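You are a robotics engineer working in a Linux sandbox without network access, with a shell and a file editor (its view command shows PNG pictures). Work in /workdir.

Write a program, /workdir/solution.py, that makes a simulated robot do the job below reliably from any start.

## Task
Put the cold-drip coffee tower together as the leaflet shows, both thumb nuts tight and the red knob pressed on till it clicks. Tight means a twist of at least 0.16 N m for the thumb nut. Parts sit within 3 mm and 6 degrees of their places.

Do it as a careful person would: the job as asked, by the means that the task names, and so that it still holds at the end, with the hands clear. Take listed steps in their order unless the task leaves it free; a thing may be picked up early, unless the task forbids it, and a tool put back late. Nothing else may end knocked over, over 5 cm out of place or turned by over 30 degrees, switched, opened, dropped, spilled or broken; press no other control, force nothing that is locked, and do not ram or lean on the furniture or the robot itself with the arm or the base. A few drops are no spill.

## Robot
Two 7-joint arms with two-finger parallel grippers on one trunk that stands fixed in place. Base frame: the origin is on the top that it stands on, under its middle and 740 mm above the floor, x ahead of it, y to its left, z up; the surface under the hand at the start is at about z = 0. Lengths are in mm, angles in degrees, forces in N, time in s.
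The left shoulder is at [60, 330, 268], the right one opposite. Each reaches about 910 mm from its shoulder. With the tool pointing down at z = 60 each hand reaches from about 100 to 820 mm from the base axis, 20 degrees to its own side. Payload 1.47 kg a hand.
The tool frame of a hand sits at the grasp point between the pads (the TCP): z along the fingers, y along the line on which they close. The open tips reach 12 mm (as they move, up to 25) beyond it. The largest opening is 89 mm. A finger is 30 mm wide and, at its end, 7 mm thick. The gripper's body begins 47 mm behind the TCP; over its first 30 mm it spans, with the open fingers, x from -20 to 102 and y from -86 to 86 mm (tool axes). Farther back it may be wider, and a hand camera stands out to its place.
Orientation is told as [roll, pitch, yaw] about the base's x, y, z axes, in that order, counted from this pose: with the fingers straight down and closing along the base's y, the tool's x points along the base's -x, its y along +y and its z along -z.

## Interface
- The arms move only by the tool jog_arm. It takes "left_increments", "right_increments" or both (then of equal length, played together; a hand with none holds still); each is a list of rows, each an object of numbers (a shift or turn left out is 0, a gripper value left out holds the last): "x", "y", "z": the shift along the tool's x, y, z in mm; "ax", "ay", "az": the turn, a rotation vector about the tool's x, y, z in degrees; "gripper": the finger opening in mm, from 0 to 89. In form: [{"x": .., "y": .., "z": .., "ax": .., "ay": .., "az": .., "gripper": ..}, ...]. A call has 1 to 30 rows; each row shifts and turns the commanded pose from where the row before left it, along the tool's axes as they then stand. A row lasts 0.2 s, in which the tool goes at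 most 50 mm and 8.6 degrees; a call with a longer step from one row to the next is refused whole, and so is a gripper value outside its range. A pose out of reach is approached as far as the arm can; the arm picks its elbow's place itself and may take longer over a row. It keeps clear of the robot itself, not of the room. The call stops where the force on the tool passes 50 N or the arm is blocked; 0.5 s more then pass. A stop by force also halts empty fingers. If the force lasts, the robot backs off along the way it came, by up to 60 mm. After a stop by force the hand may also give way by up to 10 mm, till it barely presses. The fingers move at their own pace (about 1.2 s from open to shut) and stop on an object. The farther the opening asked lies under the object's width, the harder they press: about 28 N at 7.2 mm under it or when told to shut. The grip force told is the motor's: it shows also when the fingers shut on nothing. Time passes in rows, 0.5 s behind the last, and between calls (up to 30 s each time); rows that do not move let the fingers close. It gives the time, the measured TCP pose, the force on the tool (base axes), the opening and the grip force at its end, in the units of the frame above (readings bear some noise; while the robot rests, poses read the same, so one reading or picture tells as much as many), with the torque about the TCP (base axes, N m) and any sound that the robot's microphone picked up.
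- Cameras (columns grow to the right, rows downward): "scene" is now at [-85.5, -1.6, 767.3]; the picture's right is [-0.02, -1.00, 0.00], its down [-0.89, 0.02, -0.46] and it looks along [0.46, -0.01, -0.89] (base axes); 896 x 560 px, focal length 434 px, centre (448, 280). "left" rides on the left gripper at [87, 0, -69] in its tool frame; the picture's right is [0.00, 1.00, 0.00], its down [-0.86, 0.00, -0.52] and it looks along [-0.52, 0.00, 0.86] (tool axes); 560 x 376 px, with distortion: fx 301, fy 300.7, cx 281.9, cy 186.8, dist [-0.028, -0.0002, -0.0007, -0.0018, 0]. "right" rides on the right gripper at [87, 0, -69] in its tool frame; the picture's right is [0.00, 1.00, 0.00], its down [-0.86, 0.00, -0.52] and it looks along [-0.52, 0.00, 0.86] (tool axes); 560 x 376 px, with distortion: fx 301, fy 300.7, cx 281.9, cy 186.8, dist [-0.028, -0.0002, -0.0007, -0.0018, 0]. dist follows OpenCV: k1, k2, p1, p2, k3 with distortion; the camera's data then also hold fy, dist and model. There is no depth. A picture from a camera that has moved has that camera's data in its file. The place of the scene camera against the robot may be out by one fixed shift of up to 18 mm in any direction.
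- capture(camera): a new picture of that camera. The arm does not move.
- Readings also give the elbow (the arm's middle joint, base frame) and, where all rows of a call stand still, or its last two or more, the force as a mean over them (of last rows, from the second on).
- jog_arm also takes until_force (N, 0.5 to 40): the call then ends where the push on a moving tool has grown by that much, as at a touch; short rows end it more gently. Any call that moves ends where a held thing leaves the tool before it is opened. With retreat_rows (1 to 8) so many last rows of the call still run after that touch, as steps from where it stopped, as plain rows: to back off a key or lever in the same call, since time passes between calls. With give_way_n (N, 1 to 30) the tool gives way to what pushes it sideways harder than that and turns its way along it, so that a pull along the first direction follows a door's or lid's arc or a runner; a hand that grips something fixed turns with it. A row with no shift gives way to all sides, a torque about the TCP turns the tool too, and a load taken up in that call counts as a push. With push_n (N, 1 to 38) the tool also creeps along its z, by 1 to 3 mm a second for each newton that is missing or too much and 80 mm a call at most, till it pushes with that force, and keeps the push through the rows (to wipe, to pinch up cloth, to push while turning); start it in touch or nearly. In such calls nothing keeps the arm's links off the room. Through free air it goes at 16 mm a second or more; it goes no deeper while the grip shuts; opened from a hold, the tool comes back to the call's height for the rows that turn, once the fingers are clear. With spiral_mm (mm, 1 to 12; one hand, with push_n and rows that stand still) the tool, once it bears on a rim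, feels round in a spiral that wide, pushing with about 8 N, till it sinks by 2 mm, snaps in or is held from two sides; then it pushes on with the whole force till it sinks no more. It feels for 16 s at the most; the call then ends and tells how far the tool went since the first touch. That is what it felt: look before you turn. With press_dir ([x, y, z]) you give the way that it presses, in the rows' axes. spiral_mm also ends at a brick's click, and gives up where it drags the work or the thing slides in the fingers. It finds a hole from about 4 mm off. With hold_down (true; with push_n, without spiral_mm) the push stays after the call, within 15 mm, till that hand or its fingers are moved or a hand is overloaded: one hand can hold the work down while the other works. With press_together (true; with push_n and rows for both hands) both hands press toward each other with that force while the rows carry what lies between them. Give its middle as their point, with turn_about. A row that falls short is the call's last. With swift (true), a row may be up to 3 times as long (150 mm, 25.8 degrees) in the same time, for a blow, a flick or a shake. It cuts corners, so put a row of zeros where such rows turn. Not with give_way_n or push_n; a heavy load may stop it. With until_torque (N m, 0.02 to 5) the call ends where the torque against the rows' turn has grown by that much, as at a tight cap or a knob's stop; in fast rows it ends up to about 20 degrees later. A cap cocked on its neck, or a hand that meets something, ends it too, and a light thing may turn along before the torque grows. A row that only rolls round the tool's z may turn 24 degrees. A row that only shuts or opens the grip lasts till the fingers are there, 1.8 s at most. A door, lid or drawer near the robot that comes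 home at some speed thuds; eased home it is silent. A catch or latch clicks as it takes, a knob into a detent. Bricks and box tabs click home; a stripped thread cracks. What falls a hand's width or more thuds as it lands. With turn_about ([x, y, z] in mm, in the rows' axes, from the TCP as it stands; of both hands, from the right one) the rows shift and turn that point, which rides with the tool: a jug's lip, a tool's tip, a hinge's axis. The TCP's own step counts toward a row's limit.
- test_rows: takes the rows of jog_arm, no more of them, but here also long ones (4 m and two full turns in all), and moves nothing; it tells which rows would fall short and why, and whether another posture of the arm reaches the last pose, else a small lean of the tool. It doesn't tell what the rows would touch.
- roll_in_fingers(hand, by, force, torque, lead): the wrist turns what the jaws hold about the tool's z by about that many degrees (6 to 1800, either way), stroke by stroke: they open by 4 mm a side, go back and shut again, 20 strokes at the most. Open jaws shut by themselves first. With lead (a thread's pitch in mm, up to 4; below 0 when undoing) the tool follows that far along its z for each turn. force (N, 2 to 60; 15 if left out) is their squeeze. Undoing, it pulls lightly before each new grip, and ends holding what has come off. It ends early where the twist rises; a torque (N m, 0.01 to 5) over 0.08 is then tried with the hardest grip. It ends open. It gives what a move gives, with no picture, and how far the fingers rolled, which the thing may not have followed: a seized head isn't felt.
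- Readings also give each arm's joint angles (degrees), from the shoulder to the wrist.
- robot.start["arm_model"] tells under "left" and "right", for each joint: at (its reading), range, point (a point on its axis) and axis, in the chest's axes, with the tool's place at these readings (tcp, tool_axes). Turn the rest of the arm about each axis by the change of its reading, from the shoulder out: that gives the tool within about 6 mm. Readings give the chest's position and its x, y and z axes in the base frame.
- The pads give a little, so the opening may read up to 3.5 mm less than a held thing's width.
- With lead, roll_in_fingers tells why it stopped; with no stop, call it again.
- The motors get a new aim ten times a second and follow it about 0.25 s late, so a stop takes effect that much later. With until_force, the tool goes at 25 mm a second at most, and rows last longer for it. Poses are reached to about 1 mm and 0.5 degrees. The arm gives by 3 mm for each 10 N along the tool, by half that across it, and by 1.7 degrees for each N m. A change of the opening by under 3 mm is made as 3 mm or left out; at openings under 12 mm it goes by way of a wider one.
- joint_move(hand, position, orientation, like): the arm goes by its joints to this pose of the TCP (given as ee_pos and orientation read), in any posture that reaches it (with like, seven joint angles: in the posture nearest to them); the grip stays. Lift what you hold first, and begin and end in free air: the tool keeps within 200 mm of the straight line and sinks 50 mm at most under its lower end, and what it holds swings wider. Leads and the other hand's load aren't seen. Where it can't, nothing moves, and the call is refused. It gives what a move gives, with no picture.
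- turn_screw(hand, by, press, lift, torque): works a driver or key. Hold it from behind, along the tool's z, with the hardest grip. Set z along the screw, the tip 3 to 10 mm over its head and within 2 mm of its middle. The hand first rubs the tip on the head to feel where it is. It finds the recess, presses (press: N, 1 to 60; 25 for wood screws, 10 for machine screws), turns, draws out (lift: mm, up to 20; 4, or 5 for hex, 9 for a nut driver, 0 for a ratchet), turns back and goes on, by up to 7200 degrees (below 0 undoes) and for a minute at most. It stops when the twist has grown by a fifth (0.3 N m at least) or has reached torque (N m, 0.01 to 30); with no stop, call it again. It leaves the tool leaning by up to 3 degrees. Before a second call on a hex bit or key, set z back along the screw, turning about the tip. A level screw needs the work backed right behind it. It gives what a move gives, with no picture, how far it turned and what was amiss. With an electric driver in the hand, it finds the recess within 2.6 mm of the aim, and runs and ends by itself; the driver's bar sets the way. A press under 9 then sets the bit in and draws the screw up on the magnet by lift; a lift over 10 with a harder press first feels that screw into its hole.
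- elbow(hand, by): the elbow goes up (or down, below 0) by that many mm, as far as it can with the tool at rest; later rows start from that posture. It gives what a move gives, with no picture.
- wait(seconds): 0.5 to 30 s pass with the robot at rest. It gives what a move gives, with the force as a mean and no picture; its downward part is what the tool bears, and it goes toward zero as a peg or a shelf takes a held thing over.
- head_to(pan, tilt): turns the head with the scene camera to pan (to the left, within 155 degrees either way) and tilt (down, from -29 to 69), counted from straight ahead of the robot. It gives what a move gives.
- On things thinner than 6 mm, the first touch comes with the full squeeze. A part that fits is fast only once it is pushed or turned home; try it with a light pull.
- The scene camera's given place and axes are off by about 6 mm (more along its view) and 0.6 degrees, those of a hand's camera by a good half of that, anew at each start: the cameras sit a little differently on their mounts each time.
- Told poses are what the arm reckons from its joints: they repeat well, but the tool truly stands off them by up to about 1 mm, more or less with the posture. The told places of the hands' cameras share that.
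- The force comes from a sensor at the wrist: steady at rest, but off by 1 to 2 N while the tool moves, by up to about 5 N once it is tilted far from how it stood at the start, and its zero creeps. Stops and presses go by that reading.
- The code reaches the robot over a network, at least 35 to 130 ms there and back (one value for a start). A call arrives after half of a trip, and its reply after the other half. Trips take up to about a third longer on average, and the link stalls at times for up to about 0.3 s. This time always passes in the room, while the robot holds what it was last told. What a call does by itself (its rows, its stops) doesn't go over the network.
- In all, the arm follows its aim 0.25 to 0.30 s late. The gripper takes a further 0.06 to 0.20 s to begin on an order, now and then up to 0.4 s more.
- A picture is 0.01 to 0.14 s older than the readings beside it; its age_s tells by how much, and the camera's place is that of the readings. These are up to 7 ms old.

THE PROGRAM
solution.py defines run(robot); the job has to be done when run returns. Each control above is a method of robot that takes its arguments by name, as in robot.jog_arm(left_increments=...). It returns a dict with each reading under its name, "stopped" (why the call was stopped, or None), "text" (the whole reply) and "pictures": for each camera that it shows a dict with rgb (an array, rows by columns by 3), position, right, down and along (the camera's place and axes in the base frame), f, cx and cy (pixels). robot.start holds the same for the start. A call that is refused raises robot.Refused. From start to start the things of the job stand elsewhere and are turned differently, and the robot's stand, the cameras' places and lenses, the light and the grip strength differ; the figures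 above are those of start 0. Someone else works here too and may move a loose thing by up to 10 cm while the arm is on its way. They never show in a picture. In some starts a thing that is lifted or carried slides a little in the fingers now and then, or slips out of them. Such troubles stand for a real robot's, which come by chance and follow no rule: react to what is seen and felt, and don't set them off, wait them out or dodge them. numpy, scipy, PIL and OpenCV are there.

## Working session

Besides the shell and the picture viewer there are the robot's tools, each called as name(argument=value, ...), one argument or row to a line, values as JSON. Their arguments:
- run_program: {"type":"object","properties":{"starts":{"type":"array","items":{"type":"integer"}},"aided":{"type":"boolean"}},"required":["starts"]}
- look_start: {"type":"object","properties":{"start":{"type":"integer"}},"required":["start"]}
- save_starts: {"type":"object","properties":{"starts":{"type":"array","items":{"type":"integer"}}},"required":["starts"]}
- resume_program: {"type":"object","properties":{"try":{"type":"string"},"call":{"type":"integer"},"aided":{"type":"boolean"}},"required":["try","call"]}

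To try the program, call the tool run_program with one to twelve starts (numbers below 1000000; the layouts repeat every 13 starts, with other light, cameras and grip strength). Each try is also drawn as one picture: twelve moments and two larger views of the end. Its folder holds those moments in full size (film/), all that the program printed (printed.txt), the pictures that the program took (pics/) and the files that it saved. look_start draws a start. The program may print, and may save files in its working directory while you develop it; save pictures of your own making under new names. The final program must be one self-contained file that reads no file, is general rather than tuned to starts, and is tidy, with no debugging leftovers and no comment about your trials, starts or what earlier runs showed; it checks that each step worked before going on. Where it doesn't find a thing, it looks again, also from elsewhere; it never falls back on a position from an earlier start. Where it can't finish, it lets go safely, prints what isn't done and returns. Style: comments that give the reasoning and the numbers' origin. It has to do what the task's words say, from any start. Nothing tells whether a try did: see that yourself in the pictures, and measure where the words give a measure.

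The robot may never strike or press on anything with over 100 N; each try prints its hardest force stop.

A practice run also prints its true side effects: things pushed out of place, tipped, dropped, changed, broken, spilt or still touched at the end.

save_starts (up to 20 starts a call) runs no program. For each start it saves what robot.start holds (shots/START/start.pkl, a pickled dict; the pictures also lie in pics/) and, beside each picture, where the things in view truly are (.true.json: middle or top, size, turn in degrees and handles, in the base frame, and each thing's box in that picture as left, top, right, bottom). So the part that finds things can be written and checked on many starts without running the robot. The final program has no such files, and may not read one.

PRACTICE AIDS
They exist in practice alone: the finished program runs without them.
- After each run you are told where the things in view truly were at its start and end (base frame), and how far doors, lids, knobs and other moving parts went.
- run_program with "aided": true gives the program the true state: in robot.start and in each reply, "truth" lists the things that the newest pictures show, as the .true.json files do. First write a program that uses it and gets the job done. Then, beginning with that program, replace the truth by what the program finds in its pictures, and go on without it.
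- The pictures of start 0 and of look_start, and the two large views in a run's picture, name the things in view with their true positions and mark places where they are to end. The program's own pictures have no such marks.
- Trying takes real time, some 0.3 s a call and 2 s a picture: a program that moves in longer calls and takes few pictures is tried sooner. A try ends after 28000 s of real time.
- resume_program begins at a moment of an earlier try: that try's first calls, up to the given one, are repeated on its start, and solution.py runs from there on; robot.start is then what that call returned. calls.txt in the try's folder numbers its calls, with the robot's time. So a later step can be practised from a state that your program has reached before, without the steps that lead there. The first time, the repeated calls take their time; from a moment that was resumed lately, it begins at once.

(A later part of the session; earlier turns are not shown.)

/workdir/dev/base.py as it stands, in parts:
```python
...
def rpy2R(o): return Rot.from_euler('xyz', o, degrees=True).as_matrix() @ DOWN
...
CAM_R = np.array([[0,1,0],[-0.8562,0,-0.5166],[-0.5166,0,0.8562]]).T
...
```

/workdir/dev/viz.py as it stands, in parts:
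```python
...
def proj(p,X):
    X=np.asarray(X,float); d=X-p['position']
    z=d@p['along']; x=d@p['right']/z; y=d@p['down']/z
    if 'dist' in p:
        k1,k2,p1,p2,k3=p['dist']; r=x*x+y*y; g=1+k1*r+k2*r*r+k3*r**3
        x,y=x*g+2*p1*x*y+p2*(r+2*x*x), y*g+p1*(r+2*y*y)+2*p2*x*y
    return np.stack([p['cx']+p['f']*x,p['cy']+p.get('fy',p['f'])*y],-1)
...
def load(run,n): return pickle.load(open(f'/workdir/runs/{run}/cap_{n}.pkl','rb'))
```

View /workdir/tmp/a.png

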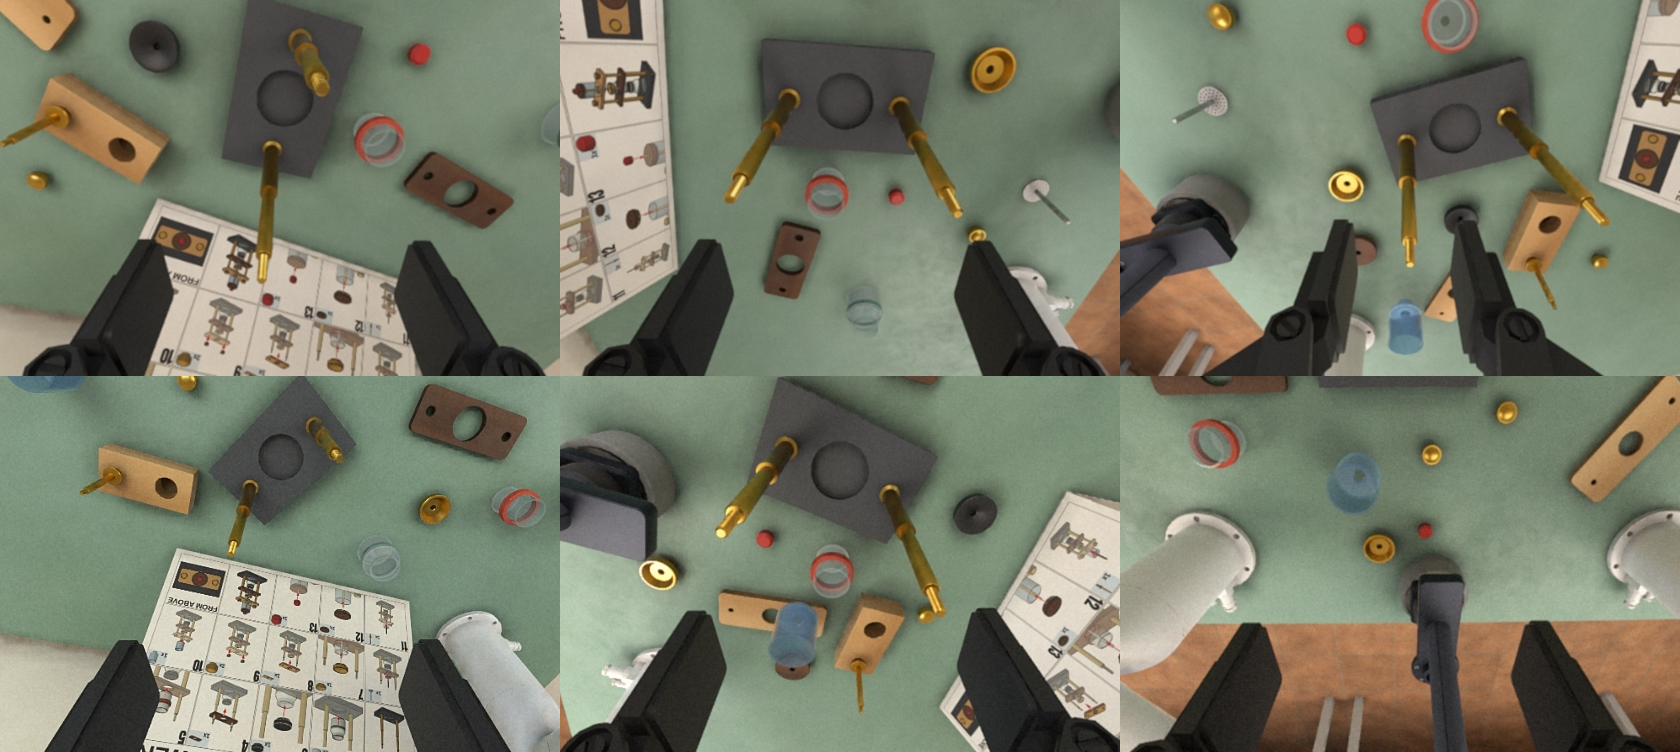

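```bash
cd /workdir; cat > dev/colstat.py <<'E'
import sys,glob,json; sys.path.insert(0,'dev')
from viz import *
np.set_printoptions(precision=2,suppress=True,linewidth=150)
def table(rgb):
    a=cv2.resize(rgb,None,fx=.25,fy=.25,interpolation=cv2.INTER_AREA).reshape(-1,3).astype(float)+6
    u=np.log(a[:,0]/a[:,1]); v=np.log(a[:,2]/a[:,1])
    m=(u<-.12)&(v<-.02)&(v>-.4)&(a[:,1]>60)
    return np.median(a[m],0)
out={}
T=[]
for f in sorted(glob.glob('shots/*/start.pkl')):
    d=pickle.load(open(f,'rb'))
    for c in ('scene','left','right'):
        p=d['pictures'][c]; t=table(p['rgb']); T.append(np.r_[np.log(t[0]/t[1]),np.log(t[2]/t[1]),t[1]])
        if c!='scene': continue
        L=np.log(p['rgb'].astype(float)+6)-np.log(t); F=np.dstack([L[...,0]-L[...,1],L[...,2]-L[...,1],L.mean(2)])
        for th in json.load(open(f.replace('start.pkl',f'pics/000_{c}.true.json')))['things']:
            l,tp,r,b=th['box']; w,h=r-l,b-tp
            s=F[max(0,tp+h//4):b-h//4,max(0,l+w//4):r-w//4].reshape(-1,3)
            if len(s): out.setdefault(th['name'],[]).append(np.median(s,0))
T=np.array(T); print('table',np.percentile(T,[0,10,50,90,100],axis=0).T)
for k,v in out.items(): print('%-18s'%k,np.percentile(v,[15,50,85],axis=0).T.tolist().__class__(np.round(np.percentile(v,[15,50,85],axis=0).T,2).tolist()))
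d=load('008_start13','left_2'); s=d['state']; p=d['pictures']['left']; R=rpy2R(s['left_orientation'])
print(R.T@(p['position']-s['left_ee_pos']), np.round(R.T@np.array([p['right'],p['down'],p['along']]).T,4).tolist())
E
python3 dev/colstat.py
```

```text
Traceback (most recent call last):
  File "/workdir/dev/colstat.py", line 18, in <module>
    l,tp,r,b=th['box']; w,h=r-l,b-tp
             ~~^^^^^^^
KeyError: 'box'
```

```bash
cd /workdir; sed -i "s/            l,tp,r,b=th\['box'\]/            if 'box' not in th: continue\n            l,tp,r,b=th['box']/" dev/colstat.py; python3 dev/colstat.py
```

```text
table [[ -0.24  -0.22  -0.17  -0.14  -0.12]
 [ -0.2   -0.18  -0.13  -0.1   -0.07]
 [114.   132.   143.   158.   172.  ]]
tower base         [[0.15, 0.16, 0.17], [0.01, 0.12, 0.14], [-0.69, -0.66, -0.59]]
glass carafe       [[0.05, 0.07, 0.07], [0.08, 0.09, 0.09], [-0.02, 0.04, 0.06]]
drip funnel        [[0.18, 0.19, 0.2], [0.1, 0.11, 0.12], [-1.07, -1.01, -0.91]]
walnut shelf       [[0.36, 0.4, 0.44], [-0.09, -0.08, -0.06], [-0.7, -0.67, -0.61]]
grounds cylinder   [[0.08, 0.1, 0.13], [0.07, 0.08, 0.09], [-0.19, -0.12, -0.1]]
stemmed filter     [[0.07, 0.15, 0.19], [0.04, 0.09, 0.11], [-0.09, -0.03, 0.11]]
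spreader dish      [[0.46, 0.48, 0.49], [-0.9, -0.86, -0.78], [-0.8, -0.69, -0.51]]
beech shelf        [[0.35, 0.39, 0.4], [-0.25, -0.23, -0.17], [-0.11, -0.0, 0.05]]
water tank         [[-0.09, -0.04, 0.01], [0.22, 0.24, 0.26], [-0.23, -0.2, -0.14]]
drip valve         [[0.29, 0.44, 0.47], [-0.6, -0.44, -0.32], [-0.52, -0.41, -0.27]]
tank lid           [[0.48, 0.49, 0.5], [-0.15, -0.13, -0.11], [-0.63, -0.6, -0.46]]
thumb nut          [[0.4, 0.44, 0.46], [-0.89, -0.83, -0.76], [-0.49, -0.41, -0.34]]
valve knob         [[1.05, 1.21, 1.28], [0.01, 0.03, 0.06], [-0.52, -0.47, -0.36]]
draining holder    [[0.42, 0.43, 0.44], [-0.29, -0.28, -0.26], [-0.15, -0.1, -0.05]]
leaflet            [[0.19, 0.2, 0.2], [0.07, 0.09, 0.11], [0.25, 0.3, 0.35]]
[ 86.6    0.4  -70.45] [[0.001, -0.856, -0.517], [1.0, 0.0001, 0.0018], [-0.0015, -0.5169, 0.856]]
```

```bash
cd /workdir; python3 - <<'E'
import sys; sys.path.insert(0,'dev')
from viz import *
np.set_printoptions(precision=2,suppress=True,linewidth=150)
for s in (13,16,17,18):
  for h in ('left','right'):
    M=[]
    for n in ('park',0,1,2,3,4,5,'mast'):
        d=load(f'008_start{s}',f'{h}_{n}'); st=d['state']; p=d['pictures'][h]; R=rpy2R(st[h+'_orientation'])
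        M.append(np.r_[R.T@(p['position']-st[h+'_ee_pos']), Rot.from_matrix((R@CAM_R).T@np.array([p['right'],p['down'],p['along']]).T).as_rotvec(degrees=True)])
    M=np.array(M); print(s,h,M.mean(0),M.std(0),p['f'],p['cx'],p['cy'])
E
```

```text
13 left [ 86.45  -0.1  -70.24  -0.04   0.03  -0.02] [0.66 0.51 0.14 0.05 0.06 0.06] 301.0 281.9 186.8
13 right [ 86.84   0.02 -68.97  -0.05   0.04  -0.02] [0.6  0.67 0.2  0.05 0.05 0.04] 301.0 281.9 186.8
16 left [ 86.51  -0.1  -70.22  -0.04   0.02  -0.03] [0.74 0.64 0.19 0.03 0.05 0.03] 301.0 281.9 186.8
16 right [ 86.81   0.08 -68.94  -0.04   0.04  -0.04] [0.68 0.59 0.12 0.02 0.04 0.04] 301.0 281.9 186.8
17 left [ 86.77   0.01 -70.37  -0.02   0.01  -0.04] [0.81 0.63 0.17 0.03 0.02 0.03] 301.0 281.9 186.8
17 right [ 87.03  -0.17 -68.66  -0.02   0.01  -0.03] [0.63 0.6  0.09 0.02 0.03 0.03] 301.0 281.9 186.8
18 left [ 86.43   0.03 -70.36  -0.06   0.08  -0.13] [0.85 0.62 0.1  0.09 0.07 0.06] 301.0 281.9 186.8
18 right [ 86.98   0.1  -68.94  -0.06   0.1   -0.11] [0.79 0.59 0.17 0.11 0.07 0.06] 301.0 281.9 186.8
```

```bash
cd /workdir; python3 - <<'E'
import sys; sys.path.insert(0,'dev')
from viz import *
np.set_printoptions(precision=1,suppress=True,linewidth=170)
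for s in (13,16,18):
  for h in ('left','right'):
    M=[]
    for n in ('park',0,1,2,3,4,5,'mast'):
        d=load(f'008_start{s}',f'{h}_{n}'); st=d['state']; p=d['pictures'][h]; R=np.array([p['right'],p['down'],p['along']]).T@CAM_R.T
        M.append(p['position']-st[h+'_ee_pos']-R@[86.9,0,-69.3])
    print(s,h,*M)
for s in range(0,6):
    d=pickle.load(open(f'shots/{s}/start.pkl','rb'))
    print(s,[d['pictures'][h]['position']-d[h+'_ee_pos']-rpy2R(d[h+'_orientation'])@[86.9,0,-69.3] for h in ('left','right')],[np.array(d['arm_model'][h]['tcp'])+d['chest position']-d[h+'_ee_pos'] for h in ('left','right')])
E
```

```text
13 left [-1.4 -0.   0.8] [-0.7  0.1  0.8] [-0.4  0.2  0.9] [-0.6  0.3  1.2] [-1.2 -0.1  1. ] [-0.9 -0.   1.1] [-1.1 -0.3  1.2] [-1.3 -0.2  1. ]
13 right [ 0.3 -0.7 -0.4] [ 0.1 -0.3 -0.4] [ 0.7 -0.6 -0.4] [-0.  -1.  -0.2] [ 0.5 -1.  -0.2] [ 0.6 -0.8 -0.4] [ 0.6 -1.  -0.3] [ 0.1 -0.8  0.2]
16 left [-1.2  0.2  1.1] [-0.8  0.1  0.7] [-0.8  0.2  1. ] [-1.   0.1  1.1] [-1.3  0.2  0.8] [-0.8 -0.1  1.3] [-0.9 -0.3  1.1] [-1.4 -0.1  0.9]
16 right [ 0.1 -0.8 -0.2] [ 0.3 -0.6 -0.4] [ 0.1 -0.5 -0.4] [ 0.2 -0.8 -0.4] [ 0.6 -0.9 -0.2] [ 0.8 -1.  -0.1] [ 0.9 -1.  -0.2] [ 0.4 -0.8 -0.4]
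18 left [-1.5 -0.4  1.2] [-1.1  0.   0.9] [-1.2  0.   1.1] [-1.4  0.   1.2] [-1.4 -0.6  1.4] [-0.8 -0.6  1.3] [-0.9 -0.4  1. ] [-1.7 -0.6  1.3]
18 right [ 0.4 -0.8 -0.1] [ 0.6 -0.7 -0.2] [ 0.4 -0.9 -0.3] [ 0.4 -0.8  0.1] [ 1.  -0.7 -0.4] [ 0.9 -0.3 -0.6] [ 0.7 -0.5 -0.3] [ 0.2 -1.1 -0.4]
0 [array([0.1, 0.8, 1. ]), array([-0.5, -0.6, -0. ])] [array([ 0.1,  0.1, -0.1]), array([0., 0., 0.])]
1 [array([-0.8, -1. ,  1.4]), array([ 1.3, -0.2, -0.6])] [array([-0.2, -0.1,  0.2]), array([-0.2,  0.1,  0.3])]
2 [array([0.6, 1.1, 0.6]), array([-0.8, -0.1, -0.4])] [array([-0.1,  0.2, -0.2]), array([-0. ,  0.3,  0. ])]
3 [array([-0.8,  0.5,  1.2]), array([ 0.5, -0.9, -0.1])] [array([-0.1, -0.1, -0.1]), array([0.1, 0.1, 0.1])]
4 [array([0.3, 0.9, 1.1]), array([-1. , -0.4, -0.2])] [array([-0.2,  0. , -0.2]), array([-0.2,  0.1, -0. ])]
5 [array([-0.7,  0.1,  0.9]), array([ 0.7, -0.8, -0.3])] [array([-0.1, -0.2, -0. ]), array([ 0.1,  0.1, -0. ])]
```

```bash
cd /workdir; mkdir -p src
cat > src/10_shapes.py <<'E'


# ---------------------------------------------------------------- shapes

class Solid:
    """An upright prism in its thing's frame: a rectangle of half sizes `half`
    grown by the radius r (r_top at the top), so a cylinder if half is zero.
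    `holes` are (x, radius) pairs on its long axis."""

    def __init__(self, colour, z0, z1, r, r_top=None, half=(0, 0), at=(0, 0), holes=()):
        self.colour, self.z0, self.z1, self.holes = colour, z0, z1, holes
        self.r0, self.r1 = r, r if r_top is None else r_top
        self.half, self.at = np.array(half, float), np.array(at, float)

    def distance(self, pts, holes=False):
        """Signed distance of points from the surface, below 0 inside."""
        xy = pts[..., :2] - self.at
        z = pts[..., 2]
        q = np.abs(xy) - self.half
        side = np.linalg.norm(np.maximum(q, 0), axis=-1) + np.minimum(q.max(-1), 0)
        side = side - np.interp(z, (self.z0, self.z1), (self.r0, self.r1))
        for x, r in self.holes if holes else ():
            side = np.maximum(side, r - np.hypot(xy[..., 0] - x, xy[..., 1]))
        lid = np.maximum(self.z0 - z, z - self.z1)
        outside = np.hypot(np.maximum(side, 0), np.maximum(lid, 0))
        return outside + np.minimum(np.maximum(side, lid), 0)

    def outline(self, top, step):
        """Points about `step` apart round the top or foot, and their outward normals."""
        r, z = (self.r1, self.z1) if top else (self.r0, self.z0)
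        n = max(2, int(r * np.pi / 2 / step + 0.5))
        signs = np.array([(1, 1), (-1, 1), (-1, -1), (1, -1), (1, 1)]) * self.half
        pts, normals = [], []
        for k in range(4):
            arc = heading(90 * (k + (np.arange(n) + 0.5) / n))
            m = int(np.linalg.norm(signs[k + 1] - signs[k]) / step)
            along = (np.arange(m)[:, None] + 0.5) / max(m, 1)
            flat = np.tile(heading(90 * (k + 1)), (m, 1))
            core = np.vstack([np.tile(signs[k], (n, 1)), signs[k] + along * (signs[k + 1] - signs[k])])
            normals.append(np.vstack([arc, flat]))
            pts.append(np.c_[core + self.at, np.full(n + m, z)] + r * normals[-1])
        return np.vstack(pts), np.vstack(normals)

    def hole_outline(self, hole, step):
        """Points round a hole's upper rim, and their normals into the hole."""
        x, r = hole
        n = max(16, int(2 * np.pi * r / step))
        out = heading(360 * np.arange(n) / n)
        return np.r_[self.at + (x, 0), self.z1] + r * out, -out


def post(x):
    return [Solid("brass", 18, 21, 12, 10, at=(x, 0)), Solid("brass", 21, 118, 8.5, at=(x, 0)),
            Solid("brass", 118, 195, 6, at=(x, 0)), Solid("brass", 195, 215, 3, at=(x, 0)),
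            Solid("brass", 215, 217, 3, 1.6, at=(x, 0))]


def board(colour, holes):
    return [Solid(colour, 0, 10, 8, half=(67, 21), holes=holes)]


# The kit's sizes, measured in close views from the hand cameras. Every thing's
# frame has its origin under the middle of its foot, x along its length.
POST_X = 60.0
SHAPES = {
    "base": [Solid("black", 0, 18, 1, half=(84, 54), holes=[(0, 30)])] + post(-POST_X) + post(POST_X),
    "carafe": [Solid("glass", 0, 28, 28), Solid("glass", 28, 34, 29), Solid("glass", 34, 41, 28),
               Solid("glass", 41, 51, 28, 22), Solid("glass", 51, 62, 22, holes=[(0, 19.5)])],
    "funnel": [Solid("black", 0, 7, 18.5), Solid("black", 7, 17, 24)],
    "walnut": board("brown", [(-POST_X, 6.6), (0, 22), (POST_X, 6.6)]),
    "cylinder": [Solid("glass", 0, 30, 21), Solid("red", 30, 40, 26, holes=[(0, 21)]),
                 Solid("glass", 40, 58, 21, holes=[(0, 18.5)])],
    "filter": [Solid("white", 0, 2, 17), Solid("white", 2, 72, 3)],
    "dish": [Solid("brass", 0, 6, 17), Solid("brass", 6, 15, 23)],
    "beech": board("beech", [(-POST_X, 3.7), (0, 14.5), (POST_X, 3.7)]),
    "nut": [Solid("brass", 0, 5, 7), Solid("brass", 5, 15, 12), Solid("brass", 15, 18, 11.5, 8)],
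    "tank": [Solid("blue", 0, 20, 14), Solid("blue", 20, 78, 28)],
    "valve": [Solid("brass", 0, 8, 3), Solid("brass", 8, 30, 7), Solid("brass", 30, 34, 12),
              Solid("brass", 34, 98, 4), Solid("brass", 98, 108, 2.5)],
    "lid": [Solid("brown", 0, 7, 24), Solid("brown", 7, 15, 28, holes=[(0, 4.6)])],
    "knob": [Solid("red", 0, 3, 8, 10), Solid("red", 3, 13, 10), Solid("red", 13, 16, 10, 8)],
    "holder": [Solid("beech", 0, 32, 2, half=(60, 28), holes=[(-25, 15)])],
    # The leaflet leans back on a prop; steps of a staircase stand for its slope.
    "leaflet": [Solid("white", 265 * k / 12, 265 * (k + 1) / 12, 0, half=(210, 96 - 15 * k / 2),
                      at=(0, 15 * k / 2)) for k in range(12)],
    # The robot's own camera mast: pedestal, plate and the pole that leans back.
    "mast": [Solid("black", 0, 50, 51), Solid("black", 50, 84, 38),
             Solid("black", 84, 101, 4, half=(85, 21), at=(-22, 0))]
            + [Solid("black", z, z + 100, 16, half=(16, 0), at=(16 - 0.13 * z, 0)) for z in range(101, 601, 100)],
}


class Thing:
    """A shape at a place: position `p` of its foot and rotation `R`."""

    def __init__(self, kind, p, yaw=0.0, R=None, solids=None):
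        self.kind, self.p = kind, np.array(p, float)
        self.R = turn_z(yaw) if R is None else R
        self.solids = solids or SHAPES[kind]
        self.height = max(s.z1 for s in self.solids)
        self.radius = max(np.linalg.norm(np.abs(s.at) + s.half) + max(s.r0, s.r1) for s in self.solids)

    @property
    def yaw(self):
        return bearing(self.R[:, 0])

    def world(self, pts):
        return np.asarray(pts, float) @ self.R.T + self.p

    def local(self, pts):
        return (np.asarray(pts, float) - self.p) @ self.R

    def moved(self, p, R=None):
        return Thing(self.kind, p, R=self.R if R is None else R, solids=self.solids)

    def distance(self, pts, holes=False, clear=False):
        """Signed distance of world points; with `clear`, glass counts as air."""
        local = self.local(pts)
        rough = np.maximum(np.hypot(local[..., 0], local[..., 1]) - self.radius, local[..., 2] - self.height)
        near = rough < 40
        found = [s.distance(local[near], holes) for s in self.solids if not (clear and s.colour in SEE_THROUGH)]
        rough[near] = np.min(found, axis=0) if found else 40
        return rough


def tip_reach(opening):
    """How far the fingertips stand beyond the TCP (found by touching the table)."""
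    return float(np.interp(opening, (0, 15, 30, 45, 60, 75, 89), (24.4, 25.3, 25.0, 23.8, 21.1, 17.5, 12.6)))


def fingers(p, R, opening):
    """The two fingers of a hand at that pose, as a thing that hides others."""
    tip = tip_reach(opening)
    solids = []
    for side in (-1, 1):
        solids += [Solid("black", tip - 12, tip, 0.5, half=(15.5, 3.5), at=(0, side * (opening / 2 + 3.5))),
                   Solid("black", tip - 42, tip - 10, 0.5, half=(15.5, 7.5), at=(0, side * (opening / 2 + 7.5))),
                   Solid("black", -70, tip - 38, 0.5, half=(15.5, 18), at=(0, side * (opening / 2 + 20)))]
    return Thing("fingers", p, R=R, solids=solids)
E
cat > src/00_head.py <<'E'
"""Assembles the cold-drip coffee tower."""

import itertools

import cv2
import numpy as np
from scipy.spatial.transform import Rotation

UP = np.array([0.0, 0.0, 1.0])
DOWN = np.diag([-1.0, 1.0, -1.0])  # the tool's axes at roll = pitch = yaw = 0
SEE_THROUGH = ("glass", "blue")


def heading(degrees):
    a = np.radians(degrees)
    return np.stack([np.cos(a), np.sin(a), np.zeros_like(a)], -1)


def bearing(v):
    return float(np.degrees(np.arctan2(v[1], v[0])))


def wrap(degrees, period=360):
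    return (degrees + period / 2) % period - period / 2


def turn(vector):
    """The rotation matrix of a rotation vector in degrees."""
    return cv2.Rodrigues(np.radians(np.asarray(vector, float)))[0]


def turn_z(degrees):
    return turn(UP * degrees)


def turn_vector(R):
    return Rotation.from_matrix(R).as_rotvec(degrees=True)


def unit(v):
    return v / np.maximum(np.linalg.norm(v, axis=-1, keepdims=True), 1e-9)


def flat(v):
    """A vector's level part."""
    return np.asarray(v, float) * (1, 1, 0)
E
cat > src/20_view.py <<'E'


# ---------------------------------------------------------------- pictures

# Colours as log(red/green), log(blue/green) and log(brightness), each counted
# from the table's own, which takes out the light and the camera's colour cast:
# middle and spread, as sampled from the parts.
COLOURS = {
    "table": ((0.0, 0.0, -0.1), (0.035, 0.035, 0.35)),
    "glass": ((0.065, 0.085, 0.0), (0.035, 0.035, 0.2)),
    "white": ((0.19, 0.10, 0.2), (0.05, 0.06, 0.25)),
    "black": ((0.19, 0.13, -1.0), (0.09, 0.09, 0.4)),
    "brown": ((0.52, -0.10, -0.75), (0.12, 0.09, 0.3)),
    "beech": ((0.46, -0.29, -0.1), (0.08, 0.08, 0.25)),
    "brass": ((0.47, -0.95, -0.55), (0.14, 0.35, 0.5)),
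    "red": ((1.15, 0.0, -0.45), (0.28, 0.15, 0.3)),
    "blue": ((-0.05, 0.27, -0.2), (0.08, 0.08, 0.22)),
}
TABLE_RGB = np.array([120.0, 145.0, 127.0])


class View:
    """A picture with its camera's pose (`eye`, and `axes` as columns)."""

    def __init__(self, picture, hand=None):
        self.rgb = picture["rgb"]
        self.size = np.array(self.rgb.shape[1::-1])
        self.told_eye = np.array(picture["position"], float)
        told = np.array([picture[k] for k in ("right", "down", "along")], float).T
        self.told_axes = Rotation.from_matrix(told).as_matrix()
        self.told_focal = np.array([picture["f"], picture.get("fy", picture["f"])], float)
        self.centre = np.array([picture["cx"], picture["cy"]], float)
        self.dist = np.array(picture.get("dist", np.zeros(5)), float)
        self.hand = hand
        self.correct(np.zeros(7))
        self.classify()

    def correct(self, mount):
        """Applies a mount error: shift (mm) and turn (degrees) in the camera's
        own axes, and the focal length's error (percent)."""
        self.eye = self.told_eye + self.told_axes @ mount[:3]
        self.axes = self.told_axes @ turn(mount[3:6])
        self.focal = self.told_focal * (1 + mount[6] / 100)

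    def classify(self):
        """Balances the picture on the green table and gives each pixel's odds for each colour."""
        soft = cv2.GaussianBlur(self.rgb.astype(np.float32), (0, 0), 0.7) + 6
        few = cv2.resize(soft, None, fx=0.25, fy=0.25, interpolation=cv2.INTER_AREA).reshape(-1, 3)
        u, v = np.log(few[:, 0] / few[:, 1]), np.log(few[:, 2] / few[:, 1])
        green = (u + v < -0.17) & (u < -0.05) & (v < 0) & (v > -0.35) & (few[:, 1] > 60)
        table = np.median(few[green], axis=0) if green.sum() > 50 else TABLE_RGB
        self.even = (self.rgb * (TABLE_RGB / table)).astype(np.float32)
        log = np.log(soft / table.astype(np.float32))
        self.tint = np.dstack([log[..., 0] - log[..., 1], log[..., 2] - log[..., 1], log.mean(2)])
        odds = {}
        for name, (middle, spread) in COLOURS.items():
            off = (self.tint - np.float32(middle)) / np.float32(spread)
            odds[name] = (1 + np.einsum("ijk,ijk->ij", off, off) / 6) ** -4.5
        total = sum(odds.values()) + 0.002
        self.odds = {name: o / total for name, o in odds.items()}

    def project(self, pts):
        cam = (np.asarray(pts, float) - self.eye) @ self.axes
        depth = np.maximum(cam[..., 2], 1.0)
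        # The clip keeps points far outside the picture from folding back into it.
        x, y = np.clip(cam[..., 0] / depth, -2.2, 2.2), np.clip(cam[..., 1] / depth, -2.2, 2.2)
        k1, k2, p1, p2, k3 = self.dist
        r = x * x + y * y
        gain = 1 + r * (k1 + r * (k2 + r * k3))
        bent = np.stack([x * gain + 2 * p1 * x * y + p2 * (r + 2 * x * x),
                         y * gain + p1 * (r + 2 * y * y) + 2 * p2 * x * y], -1)
        return bent * self.focal + self.centre

    def on_level(self, px, z):
        """Where the rays of pixels meet the level z."""
        px = (np.asarray(px, float).reshape(-1, 1, 2) - self.centre) / self.focal
        rays = np.c_[cv2.undistortPoints(px, np.eye(3), self.dist)[:, 0], np.ones(len(px))] @ self.axes.T
        return self.eye + rays * ((z - self.eye[2]) / np.minimum(rays[:, 2], -1e-3))[:, None]

    def shows(self, px, margin=0):
        return np.all((px >= margin) & (px <= self.size - 1 - margin), axis=-1)

    def sample(self, image, px):
        px = px.astype(np.float32)
        return cv2.remap(image, px[..., 0], px[..., 1], cv2.INTER_LINEAR, borderMode=cv2.BORDER_REPLICATE)

    def hidden(self, pts, things, first=1.5):
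        """Which points have one of the things between them and the camera."""
        steps = first + np.r_[np.arange(0, 20, 1.5), np.arange(20, 260, 4.0)]
        gap = np.linalg.norm(self.eye - pts, axis=1, keepdims=True)
        way = pts[:, None] + unit(self.eye - pts)[:, None] * np.minimum(steps, gap)[..., None]
        blocked = np.zeros(len(pts), bool)
        for thing in things + ([self.hand] if self.hand else []):
            blocked |= (thing.distance(way, holes=True, clear=True) < -0.15).any(1)
        return blocked


# ---------------------------------------------------------------- fine fit on edges

def solid_edges(solid, eye, step):
    """The edges that a solid shows to an eye, in its thing's frame: points,
    directions along the edge, and directions away from the solid's face."""
    slope = (solid.r0 - solid.r1) / (solid.z1 - solid.z0)
    pts, along, away = [], [], []
    for top in (False, True):
        p, n = solid.outline(top, step)
        facing = np.einsum("ij,ij->i", n + slope * UP, eye - p) > 0
        keep = ~facing if top else facing
        if solid.colour == "glass" and top:
            keep[:] = True
        pts.append(p[keep]), along.append(np.cross(UP, n[keep])), away.append(n[keep])
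    if not solid.half.any() and solid.z1 - solid.z0 > 2.5:
        rel = eye - np.r_[solid.at, solid.z0]
        cosine = (solid.r0 - slope * rel[2]) / max(np.hypot(*rel[:2]), 1e-6)
        n = max(1, int((solid.z1 - solid.z0) / step / 1.5))
        share = (np.arange(n)[:, None] + 0.5) / n
        for side in (-1, 1) if abs(cosine) < 0.95 else ():
            out = heading(bearing(rel) + side * np.degrees(np.arccos(cosine)))
            low = np.r_[solid.at, solid.z0] + solid.r0 * out
            rise = np.r_[solid.at, solid.z1] + solid.r1 * out - low
            pts.append(low + share * rise), along.append(np.tile(unit(rise), (n, 1))), away.append(np.tile(out, (n, 1)))
    for hole in solid.holes:
        p, n = solid.hole_outline(hole, step)
        pts.append(p), along.append(np.cross(UP, n)), away.append(n)
    return np.vstack(pts), np.vstack(along), np.vstack(away)


def model_edges(thing, view, others):
    """A thing's visible edge points in its own frame, with their normals in the
    picture (pointing off the thing) and the solids that they belong to."""
    eye = thing.local(view.eye)
    step = max(0.6, 2.5 * np.linalg.norm(eye - UP * thing.height / 2) / view.focal[0])
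    parts = [solid_edges(s, eye, step) for s in thing.solids]
    owner = np.concatenate([np.full(len(part[0]), i) for i, part in enumerate(parts)])
    pts, along, away = (np.vstack(column) for column in zip(*parts))
    px = view.project(thing.world(pts))
    normal = unit(view.project(thing.world(pts + 0.1 * along)) - px)[:, ::-1] * (1, -1)
    outward = np.einsum("ij,ij->i", normal, view.project(thing.world(pts + 0.1 * away)) - px)
    normal *= np.sign(outward)[:, None]
    keep = view.shows(px, 4)
    # A point a little off the edge must see the camera, and behind it must not
    # lie the same material, or there is no contrast to go by.
    beside = pts + 0.8 * away
    behind = beside[:, None] + unit(beside - eye)[:, None] * np.r_[0, 2, 4, 7, 10, 14:130:6][:, None]
    for i, solid in enumerate(thing.solids):
        if solid.colour not in SEE_THROUGH:
            same = np.array([thing.solids[k].colour == solid.colour and k != i for k in owner])
            keep[same] &= (solid.distance(behind[same], holes=True) > 0).all(1)
    keep[keep] = ~view.hidden(thing.world(pts[keep] + 0.3 * away[keep]), others + [thing])
    return pts[keep], normal[keep], owner[keep]


def measure_edges(view, px, normal, colour, reach):
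    """Looks along the normals, `reach` pixels each way, for the border of a
    colour. Gives its offsets and a weight from 0 to 1 for their clearness."""
    steps = np.arange(-reach - 3, reach + 3.01, 0.5)
    line = px[:, None] + normal[:, None] * steps[:, None]
    side = normal[:, None, ::-1] * (1, -1)
    profile = sum(view.sample(view.even, line + k * side) for k in (-1, 0, 1)) / 3
    change = profile[:, 2:] - profile[:, :-2]
    if colour in ("brass", "red", "blue"):
        # Curved, shiny things change in brightness near their border, so a
        # change along their own colour counts little.
        u, v, _ = COLOURS[colour][0]
        own = unit(TABLE_RGB * np.exp([u, 0, v]))
        change = change - 0.8 * (change @ own)[..., None] * own
    strength = np.linalg.norm(change, axis=2)[:, 3:-3]
    odds = view.sample(view.odds[colour], line)
    border = np.clip(odds[:, :-8] - odds[:, 8:], 0, 1)
    steps = steps[4:-4]
    score = strength * np.exp(-0.5 * (steps / reach) ** 2) * (border + (0.02 if reach > 3 else 0.5))
    rows = np.arange(len(px))[:, None]
    best = np.clip(score.argmax(1), 2, len(steps) - 3)[:, None]
    best = best - 1 + strength[rows, best + np.arange(-1, 2)].argmax(1)[:, None]
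    a, b, c = strength[rows, best + np.arange(-1, 2)].T
    peak = (b >= a) & (b >= c)
    offset = steps[best[:, 0]] + 0.25 * np.clip((a - c) / np.minimum(a - 2 * b + c, -1e-6), -1, 1)
    full = 6.0 if colour in SEE_THROUGH else 14.0
    return offset, peak * np.clip(b / full - 0.3, 0, 1)


def fit(free, views, others=(), mount=None, reaches=(9, 6, 3, 2, 2)):
    """Moves things until their edges lie on those of the pictures.

    `free` pairs each thing with how far it may be off: mm along and degrees
    about its own axes. With `mount`, the camera's mount error is fitted too, in
    place. Gives, for each thing, the share of its edge that was found."""
    spread = np.concatenate([np.asarray(s, float) for _, s in free] + [[4, 4, 4, 0.6, 0.6, 0.6, 0.3]])
    if mount is None:
        spread[-7:] = 0
    total = np.zeros(len(spread))
    if mount is not None:
        total[-7:] = mount
    things = [thing for thing, _ in free]
    for reach in reaches:
        rows, offsets, weights, source = [], [], [], []
        for view, (k, thing) in itertools.product(views, enumerate(things)):
            rest = [t for t in things + list(others) if t is not thing]
            pts, normal, owner = model_edges(thing, view, rest)
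            if not len(pts):
                continue
            world = thing.world(pts)
            px = view.project(world)
            offset, weight = np.zeros(len(px)), np.zeros(len(px))
            colours = np.array([thing.solids[i].colour for i in owner])
            for colour in set(colours):
                m = colours == colour
                offset[m], weight[m] = measure_edges(view, px[m], normal[m], colour, reach)
            # How far each point moves along its normal for 1 mm along x, y and z.
            slope = np.stack([np.einsum("ij,ij->i", normal, view.project(world + 0.01 * e) - px) * 100
                              for e in np.eye(3)], 1)
            row = np.zeros((len(px), len(spread)))
            own = slope @ thing.R
            row[:, 6 * k:6 * k + 6] = np.c_[own, np.radians(np.cross(pts, own))]
            row[:, -7:] = np.c_[-slope @ view.told_axes, -np.radians(np.cross(world - view.eye, slope)) @ view.axes,
                                np.einsum("ij,ij->i", normal, px - view.centre) / 100]
            rows.append(row), offsets.append(offset), weights.append(weight), source.append(np.full(len(px), k))
        if not rows:
            return [0.0] * len(things)
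        rows, offsets, weights, source = map(np.concatenate, (rows, offsets, weights, source))
        # Neighbouring points err alike, so each counts as if it were good to 1.5 px only.
        scaled = rows * spread / 1.5
        prior = np.divide(total, spread, out=np.zeros_like(total), where=spread > 0)
        step = np.zeros(len(spread))
        for cut in np.geomspace(1.5 * reach, max(0.9, 0.4 * reach), 6):
            miss = offsets - rows @ (step * spread)
            w = weights * np.clip(1 - (miss / cut) ** 2, 0, 1) ** 2
            step = np.linalg.solve(scaled.T @ (scaled * w[:, None]) + np.eye(len(spread)),
                                   scaled.T @ (w * offsets / 1.5) - prior)
        step *= spread
        total += step
        for k, thing in enumerate(things):
            thing.p = thing.p + thing.R @ step[6 * k:6 * k + 3]
            thing.R = thing.R @ turn(step[6 * k + 3:6 * k + 6])
        if mount is not None:
            mount[:] = total[-7:]
            for view in views:
                view.correct(mount)
    found = (np.abs(offsets - rows @ step) < 0.8) & (weights > 0.2)
    fit.last = (rows, offsets - rows @ step, weights, source)
    return [float(found[source == k].sum() / max((source == k).sum(), 20)) for k in range(len(things))]
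E
cat > dev/v.py <<'E'
import glob,pickle,time,sys
for _f in sorted(glob.glob('/workdir/src/*.py')): exec(compile(open(_f).read(),_f,'exec'))
np.set_printoptions(precision=2,suppress=True,linewidth=170)
NAMES={'tower base':'base','glass carafe':'carafe','drip funnel':'funnel','walnut shelf':'walnut','grounds cylinder':'cylinder','stemmed filter':'filter','spreader dish':'dish','beech shelf':'beech','water tank':'tank','drip valve':'valve','tank lid':'lid','thumb nut':'nut','valve knob':'knob','draining holder':'holder','leaflet':'leaflet'}
def truth_things(tr): return [Thing(NAMES[t['name']],[t['centre'][0],t['centre'][1],t['foot_top_z'][0]],t['yaw']) for t in tr if t['name'] in NAMES]
def load(run,n): return pickle.load(open(f'/workdir/runs/{run}/cap_{n}.pkl','rb'))
def rpy2R(o): return Rotation.from_euler('xyz',o,degrees=True).as_matrix()@DOWN
def hview(d,h):
    s=d['state']; return View(d['pictures'][h],fingers(s[h+'_ee_pos'],rpy2R(s[h+'_orientation']),s[h+'_grip_width']))
def overlay(view,things,S=3,box=None,reach=2):
    im=cv2.resize(view.rgb[:,:,::-1],None,fx=S,fy=S,interpolation=cv2.INTER_CUBIC)
    for t in things:
        pts,n,o=model_edges(t,view,[x for x in things if x is not t])
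        for p in view.project(t.world(pts)): 
            x,y=((p+.5)*S-.5).round().astype(int); im[y:y+1+(S>3),x:x+1+(S>3)]=(255,0,255)
    if box is not None: im=im[box[1]*S:box[3]*S,box[0]*S:box[2]*S]
    return im
E
cat > dev/t_cal.py <<'E'
exec(open('/workdir/dev/v.py').read())
for s in (13,16,17,18,20,23):
  for h in ('left','right'):
    ds=[load(f'008_start{s}',f'{h}_{i}') for i in range(6)]
    out=[]
    for mode in (0,1):
        if mode:
            for d in ds:
                p=d['pictures'][h]; R=np.array([p['right'],p['down'],p['along']]).T@np.array([[0,1,0],[-0.8562,0,-0.5166],[-0.5166,0,0.8562]])
                p['position']=np.array(d['state'][h+'_ee_pos'])+R@[86.9,0,-69.3]
        vs=[hview(d,h) for d in ds]
        b=[t for t in truth_things(ds[1]['truth']) if t.kind=='base'][0]; p0=b.p.copy(); m=np.zeros(7); t0=time.time()
        q=fit([(b,[10,10,.5,.2,.2,3])],vs,mount=m,reaches=(16,12,8,5,3,2,2))
        r,e,w,_=fit.last; k=(w>.2)&(abs(e)<1.5)
        print(s,h,mode,'q %.2f rms %.3f'%(q[0],e[k].std()),m,b.p-p0,turn_vector(turn_z(-b.yaw)@b.R)[:2],'%.1fs'%(time.time()-t0))
        if s==13 and h=='left' and mode==0: cv2.imwrite('tmp/a.png',np.hstack([overlay(vs[1],[b],3,(200,0,380,300)),overlay(vs[2],[b],3,(150,0,430,300))]))
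E
python3 dev/t_cal.py
```

```text
13 left 0 q 0.61 rms 0.533 [-0.66 -3.94  1.04 -0.45 -0.09 -0.47  0.19] [-2.07  0.82  0.04] [-0.07  0.17] 2.9s
13 left 1 q 0.60 rms 0.539 [-0.57 -3.65  0.39 -0.52 -0.17 -0.29  0.18] [-1.29  0.75  0.03] [-0.01  0.16] 2.9s
13 right 0 q 0.67 rms 0.555 [-0.03 -5.    6.36 -0.46  0.1   0.09  0.35] [-0.34 -0.46  0.13] [-0.1  0.1] 3.0s
13 right 1 q 0.67 rms 0.551 [-0.17 -5.3   6.73 -0.52  0.13  0.04  0.36] [-0.81  0.44  0.13] [-0.11  0.02] 2.9s
16 left 0 q 0.62 rms 0.568 [-4.28 -5.74 -1.89 -0.47  0.3  -0.39  0.37] [-0.3  -0.51  0.02] [-0.15  0.02] 2.8s
16 left 1 q 0.62 rms 0.577 [-4.07 -5.2  -2.82 -0.5   0.24 -0.26  0.37] [ 0.61 -0.59  0.  ] [-0.12  0.02] 2.8s
16 right 0 q 0.62 rms 0.574 [ 1.35 -9.68  9.05 -0.3  -0.07  0.27  0.49] [ 0.59 -1.33  0.21] [-0.07  0.09] 3.0s
16 right 1 q 0.63 rms 0.603 [ 1.79 -9.51  9.07 -0.29 -0.19  0.46  0.54] [ 0.12 -0.54  0.22] [-0.07  0.1 ] 3.0s
17 left 0 q 0.58 rms 0.600 [-0.36 -7.13  1.46 -0.78  0.49  0.25  0.28] [0.91 0.19 0.08] [ 0.07 -0.03] 2.9s
17 left 1 q 0.59 rms 0.585 [-0.32 -6.39  0.9  -0.8   0.46  0.28  0.28] [-0.14  0.41  0.07] [ 0.08 -0.02] 3.1s
17 right 0 q 0.61 rms 0.608 [-0.7  -0.38  5.42 -0.64  0.37  0.55  0.5 ] [-0.58  0.68  0.07] [-0.02  0.01] 2.9s
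17 right 1 q 0.61 rms 0.585 [-0.05 -0.68  6.03 -0.59  0.26  0.59  0.5 ] [-0.27 -0.14  0.08] [ 0.02 -0.01] 2.9s
18 left 0 q 0.59 rms 0.516 [-2.61 -8.13  2.01 -0.45 -0.06  0.3   0.24] [-2.19 -0.29  0.1 ] [-0.12 -0.08] 3.0s
18 left 1 q 0.59 rms 0.523 [-2.51 -7.32  0.95 -0.46 -0.03  0.27  0.26] [-1.05 -0.03  0.08] [-0.11 -0.06] 3.0s
18 right 0 q 0.66 rms 0.562 [ 0.78 -5.01  1.24 -0.51 -0.05  0.24  0.32] [-0.27 -1.13  0.05] [-0.1  -0.03] 2.9s
18 right 1 q 0.65 rms 0.560 [ 1.07 -4.91  1.52 -0.5  -0.03  0.12  0.37] [-0.92 -0.51  0.05] [-0.11 -0.01] 3.0s
20 left 0 q 0.64 rms 0.564 [ 2.12 -5.65  7.63 -0.55  0.14  0.53  0.28] [-0.76 -1.5   0.14] [ 0.08 -0.08] 3.0s
20 left 1 q 0.62 rms 0.574 [ 2.06 -4.85  6.45 -0.59  0.14  0.52  0.26] [-0.02 -0.46  0.12] [ 0.05 -0.03] 3.0s
20 right 0 q 0.64 rms 0.554 [-1.39 -6.58 -0.8  -0.73 -0.34 -0.06  0.25] [1.35 0.64 0.04] [0.06 0.03] 3.0s
20 right 1 q 0.63 rms 0.548 [-1.38 -6.64 -0.31 -0.73 -0.36  0.02  0.27] [0.   0.35 0.05] [0.07 0.03] 3.0s
23 left 0 q 0.67 rms 0.528 [ 1.53 -3.13  5.56 -0.34  0.37 -0.12  0.24] [-0.15 -0.08  0.11] [-0.36 -0.15] 3.0s
23 left 1 q 0.67 rms 0.548 [ 0.98 -3.05  4.36 -0.44  0.41 -0.02  0.23] [-1.13  0.74  0.08] [-0.28 -0.09] 3.0s
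23 right 0 q 0.69 rms 0.518 [-0.49 -4.26  4.24 -0.34  0.1   0.02  0.36] [-0.31  0.69  0.09] [-0.03 -0.08] 3.0s
23 right 1 q 0.68 rms 0.533 [-0.3  -3.92  4.76 -0.31  0.03  0.12  0.36] [-0.14 -0.48  0.09] [-0.03 -0.08] 2.8s
```

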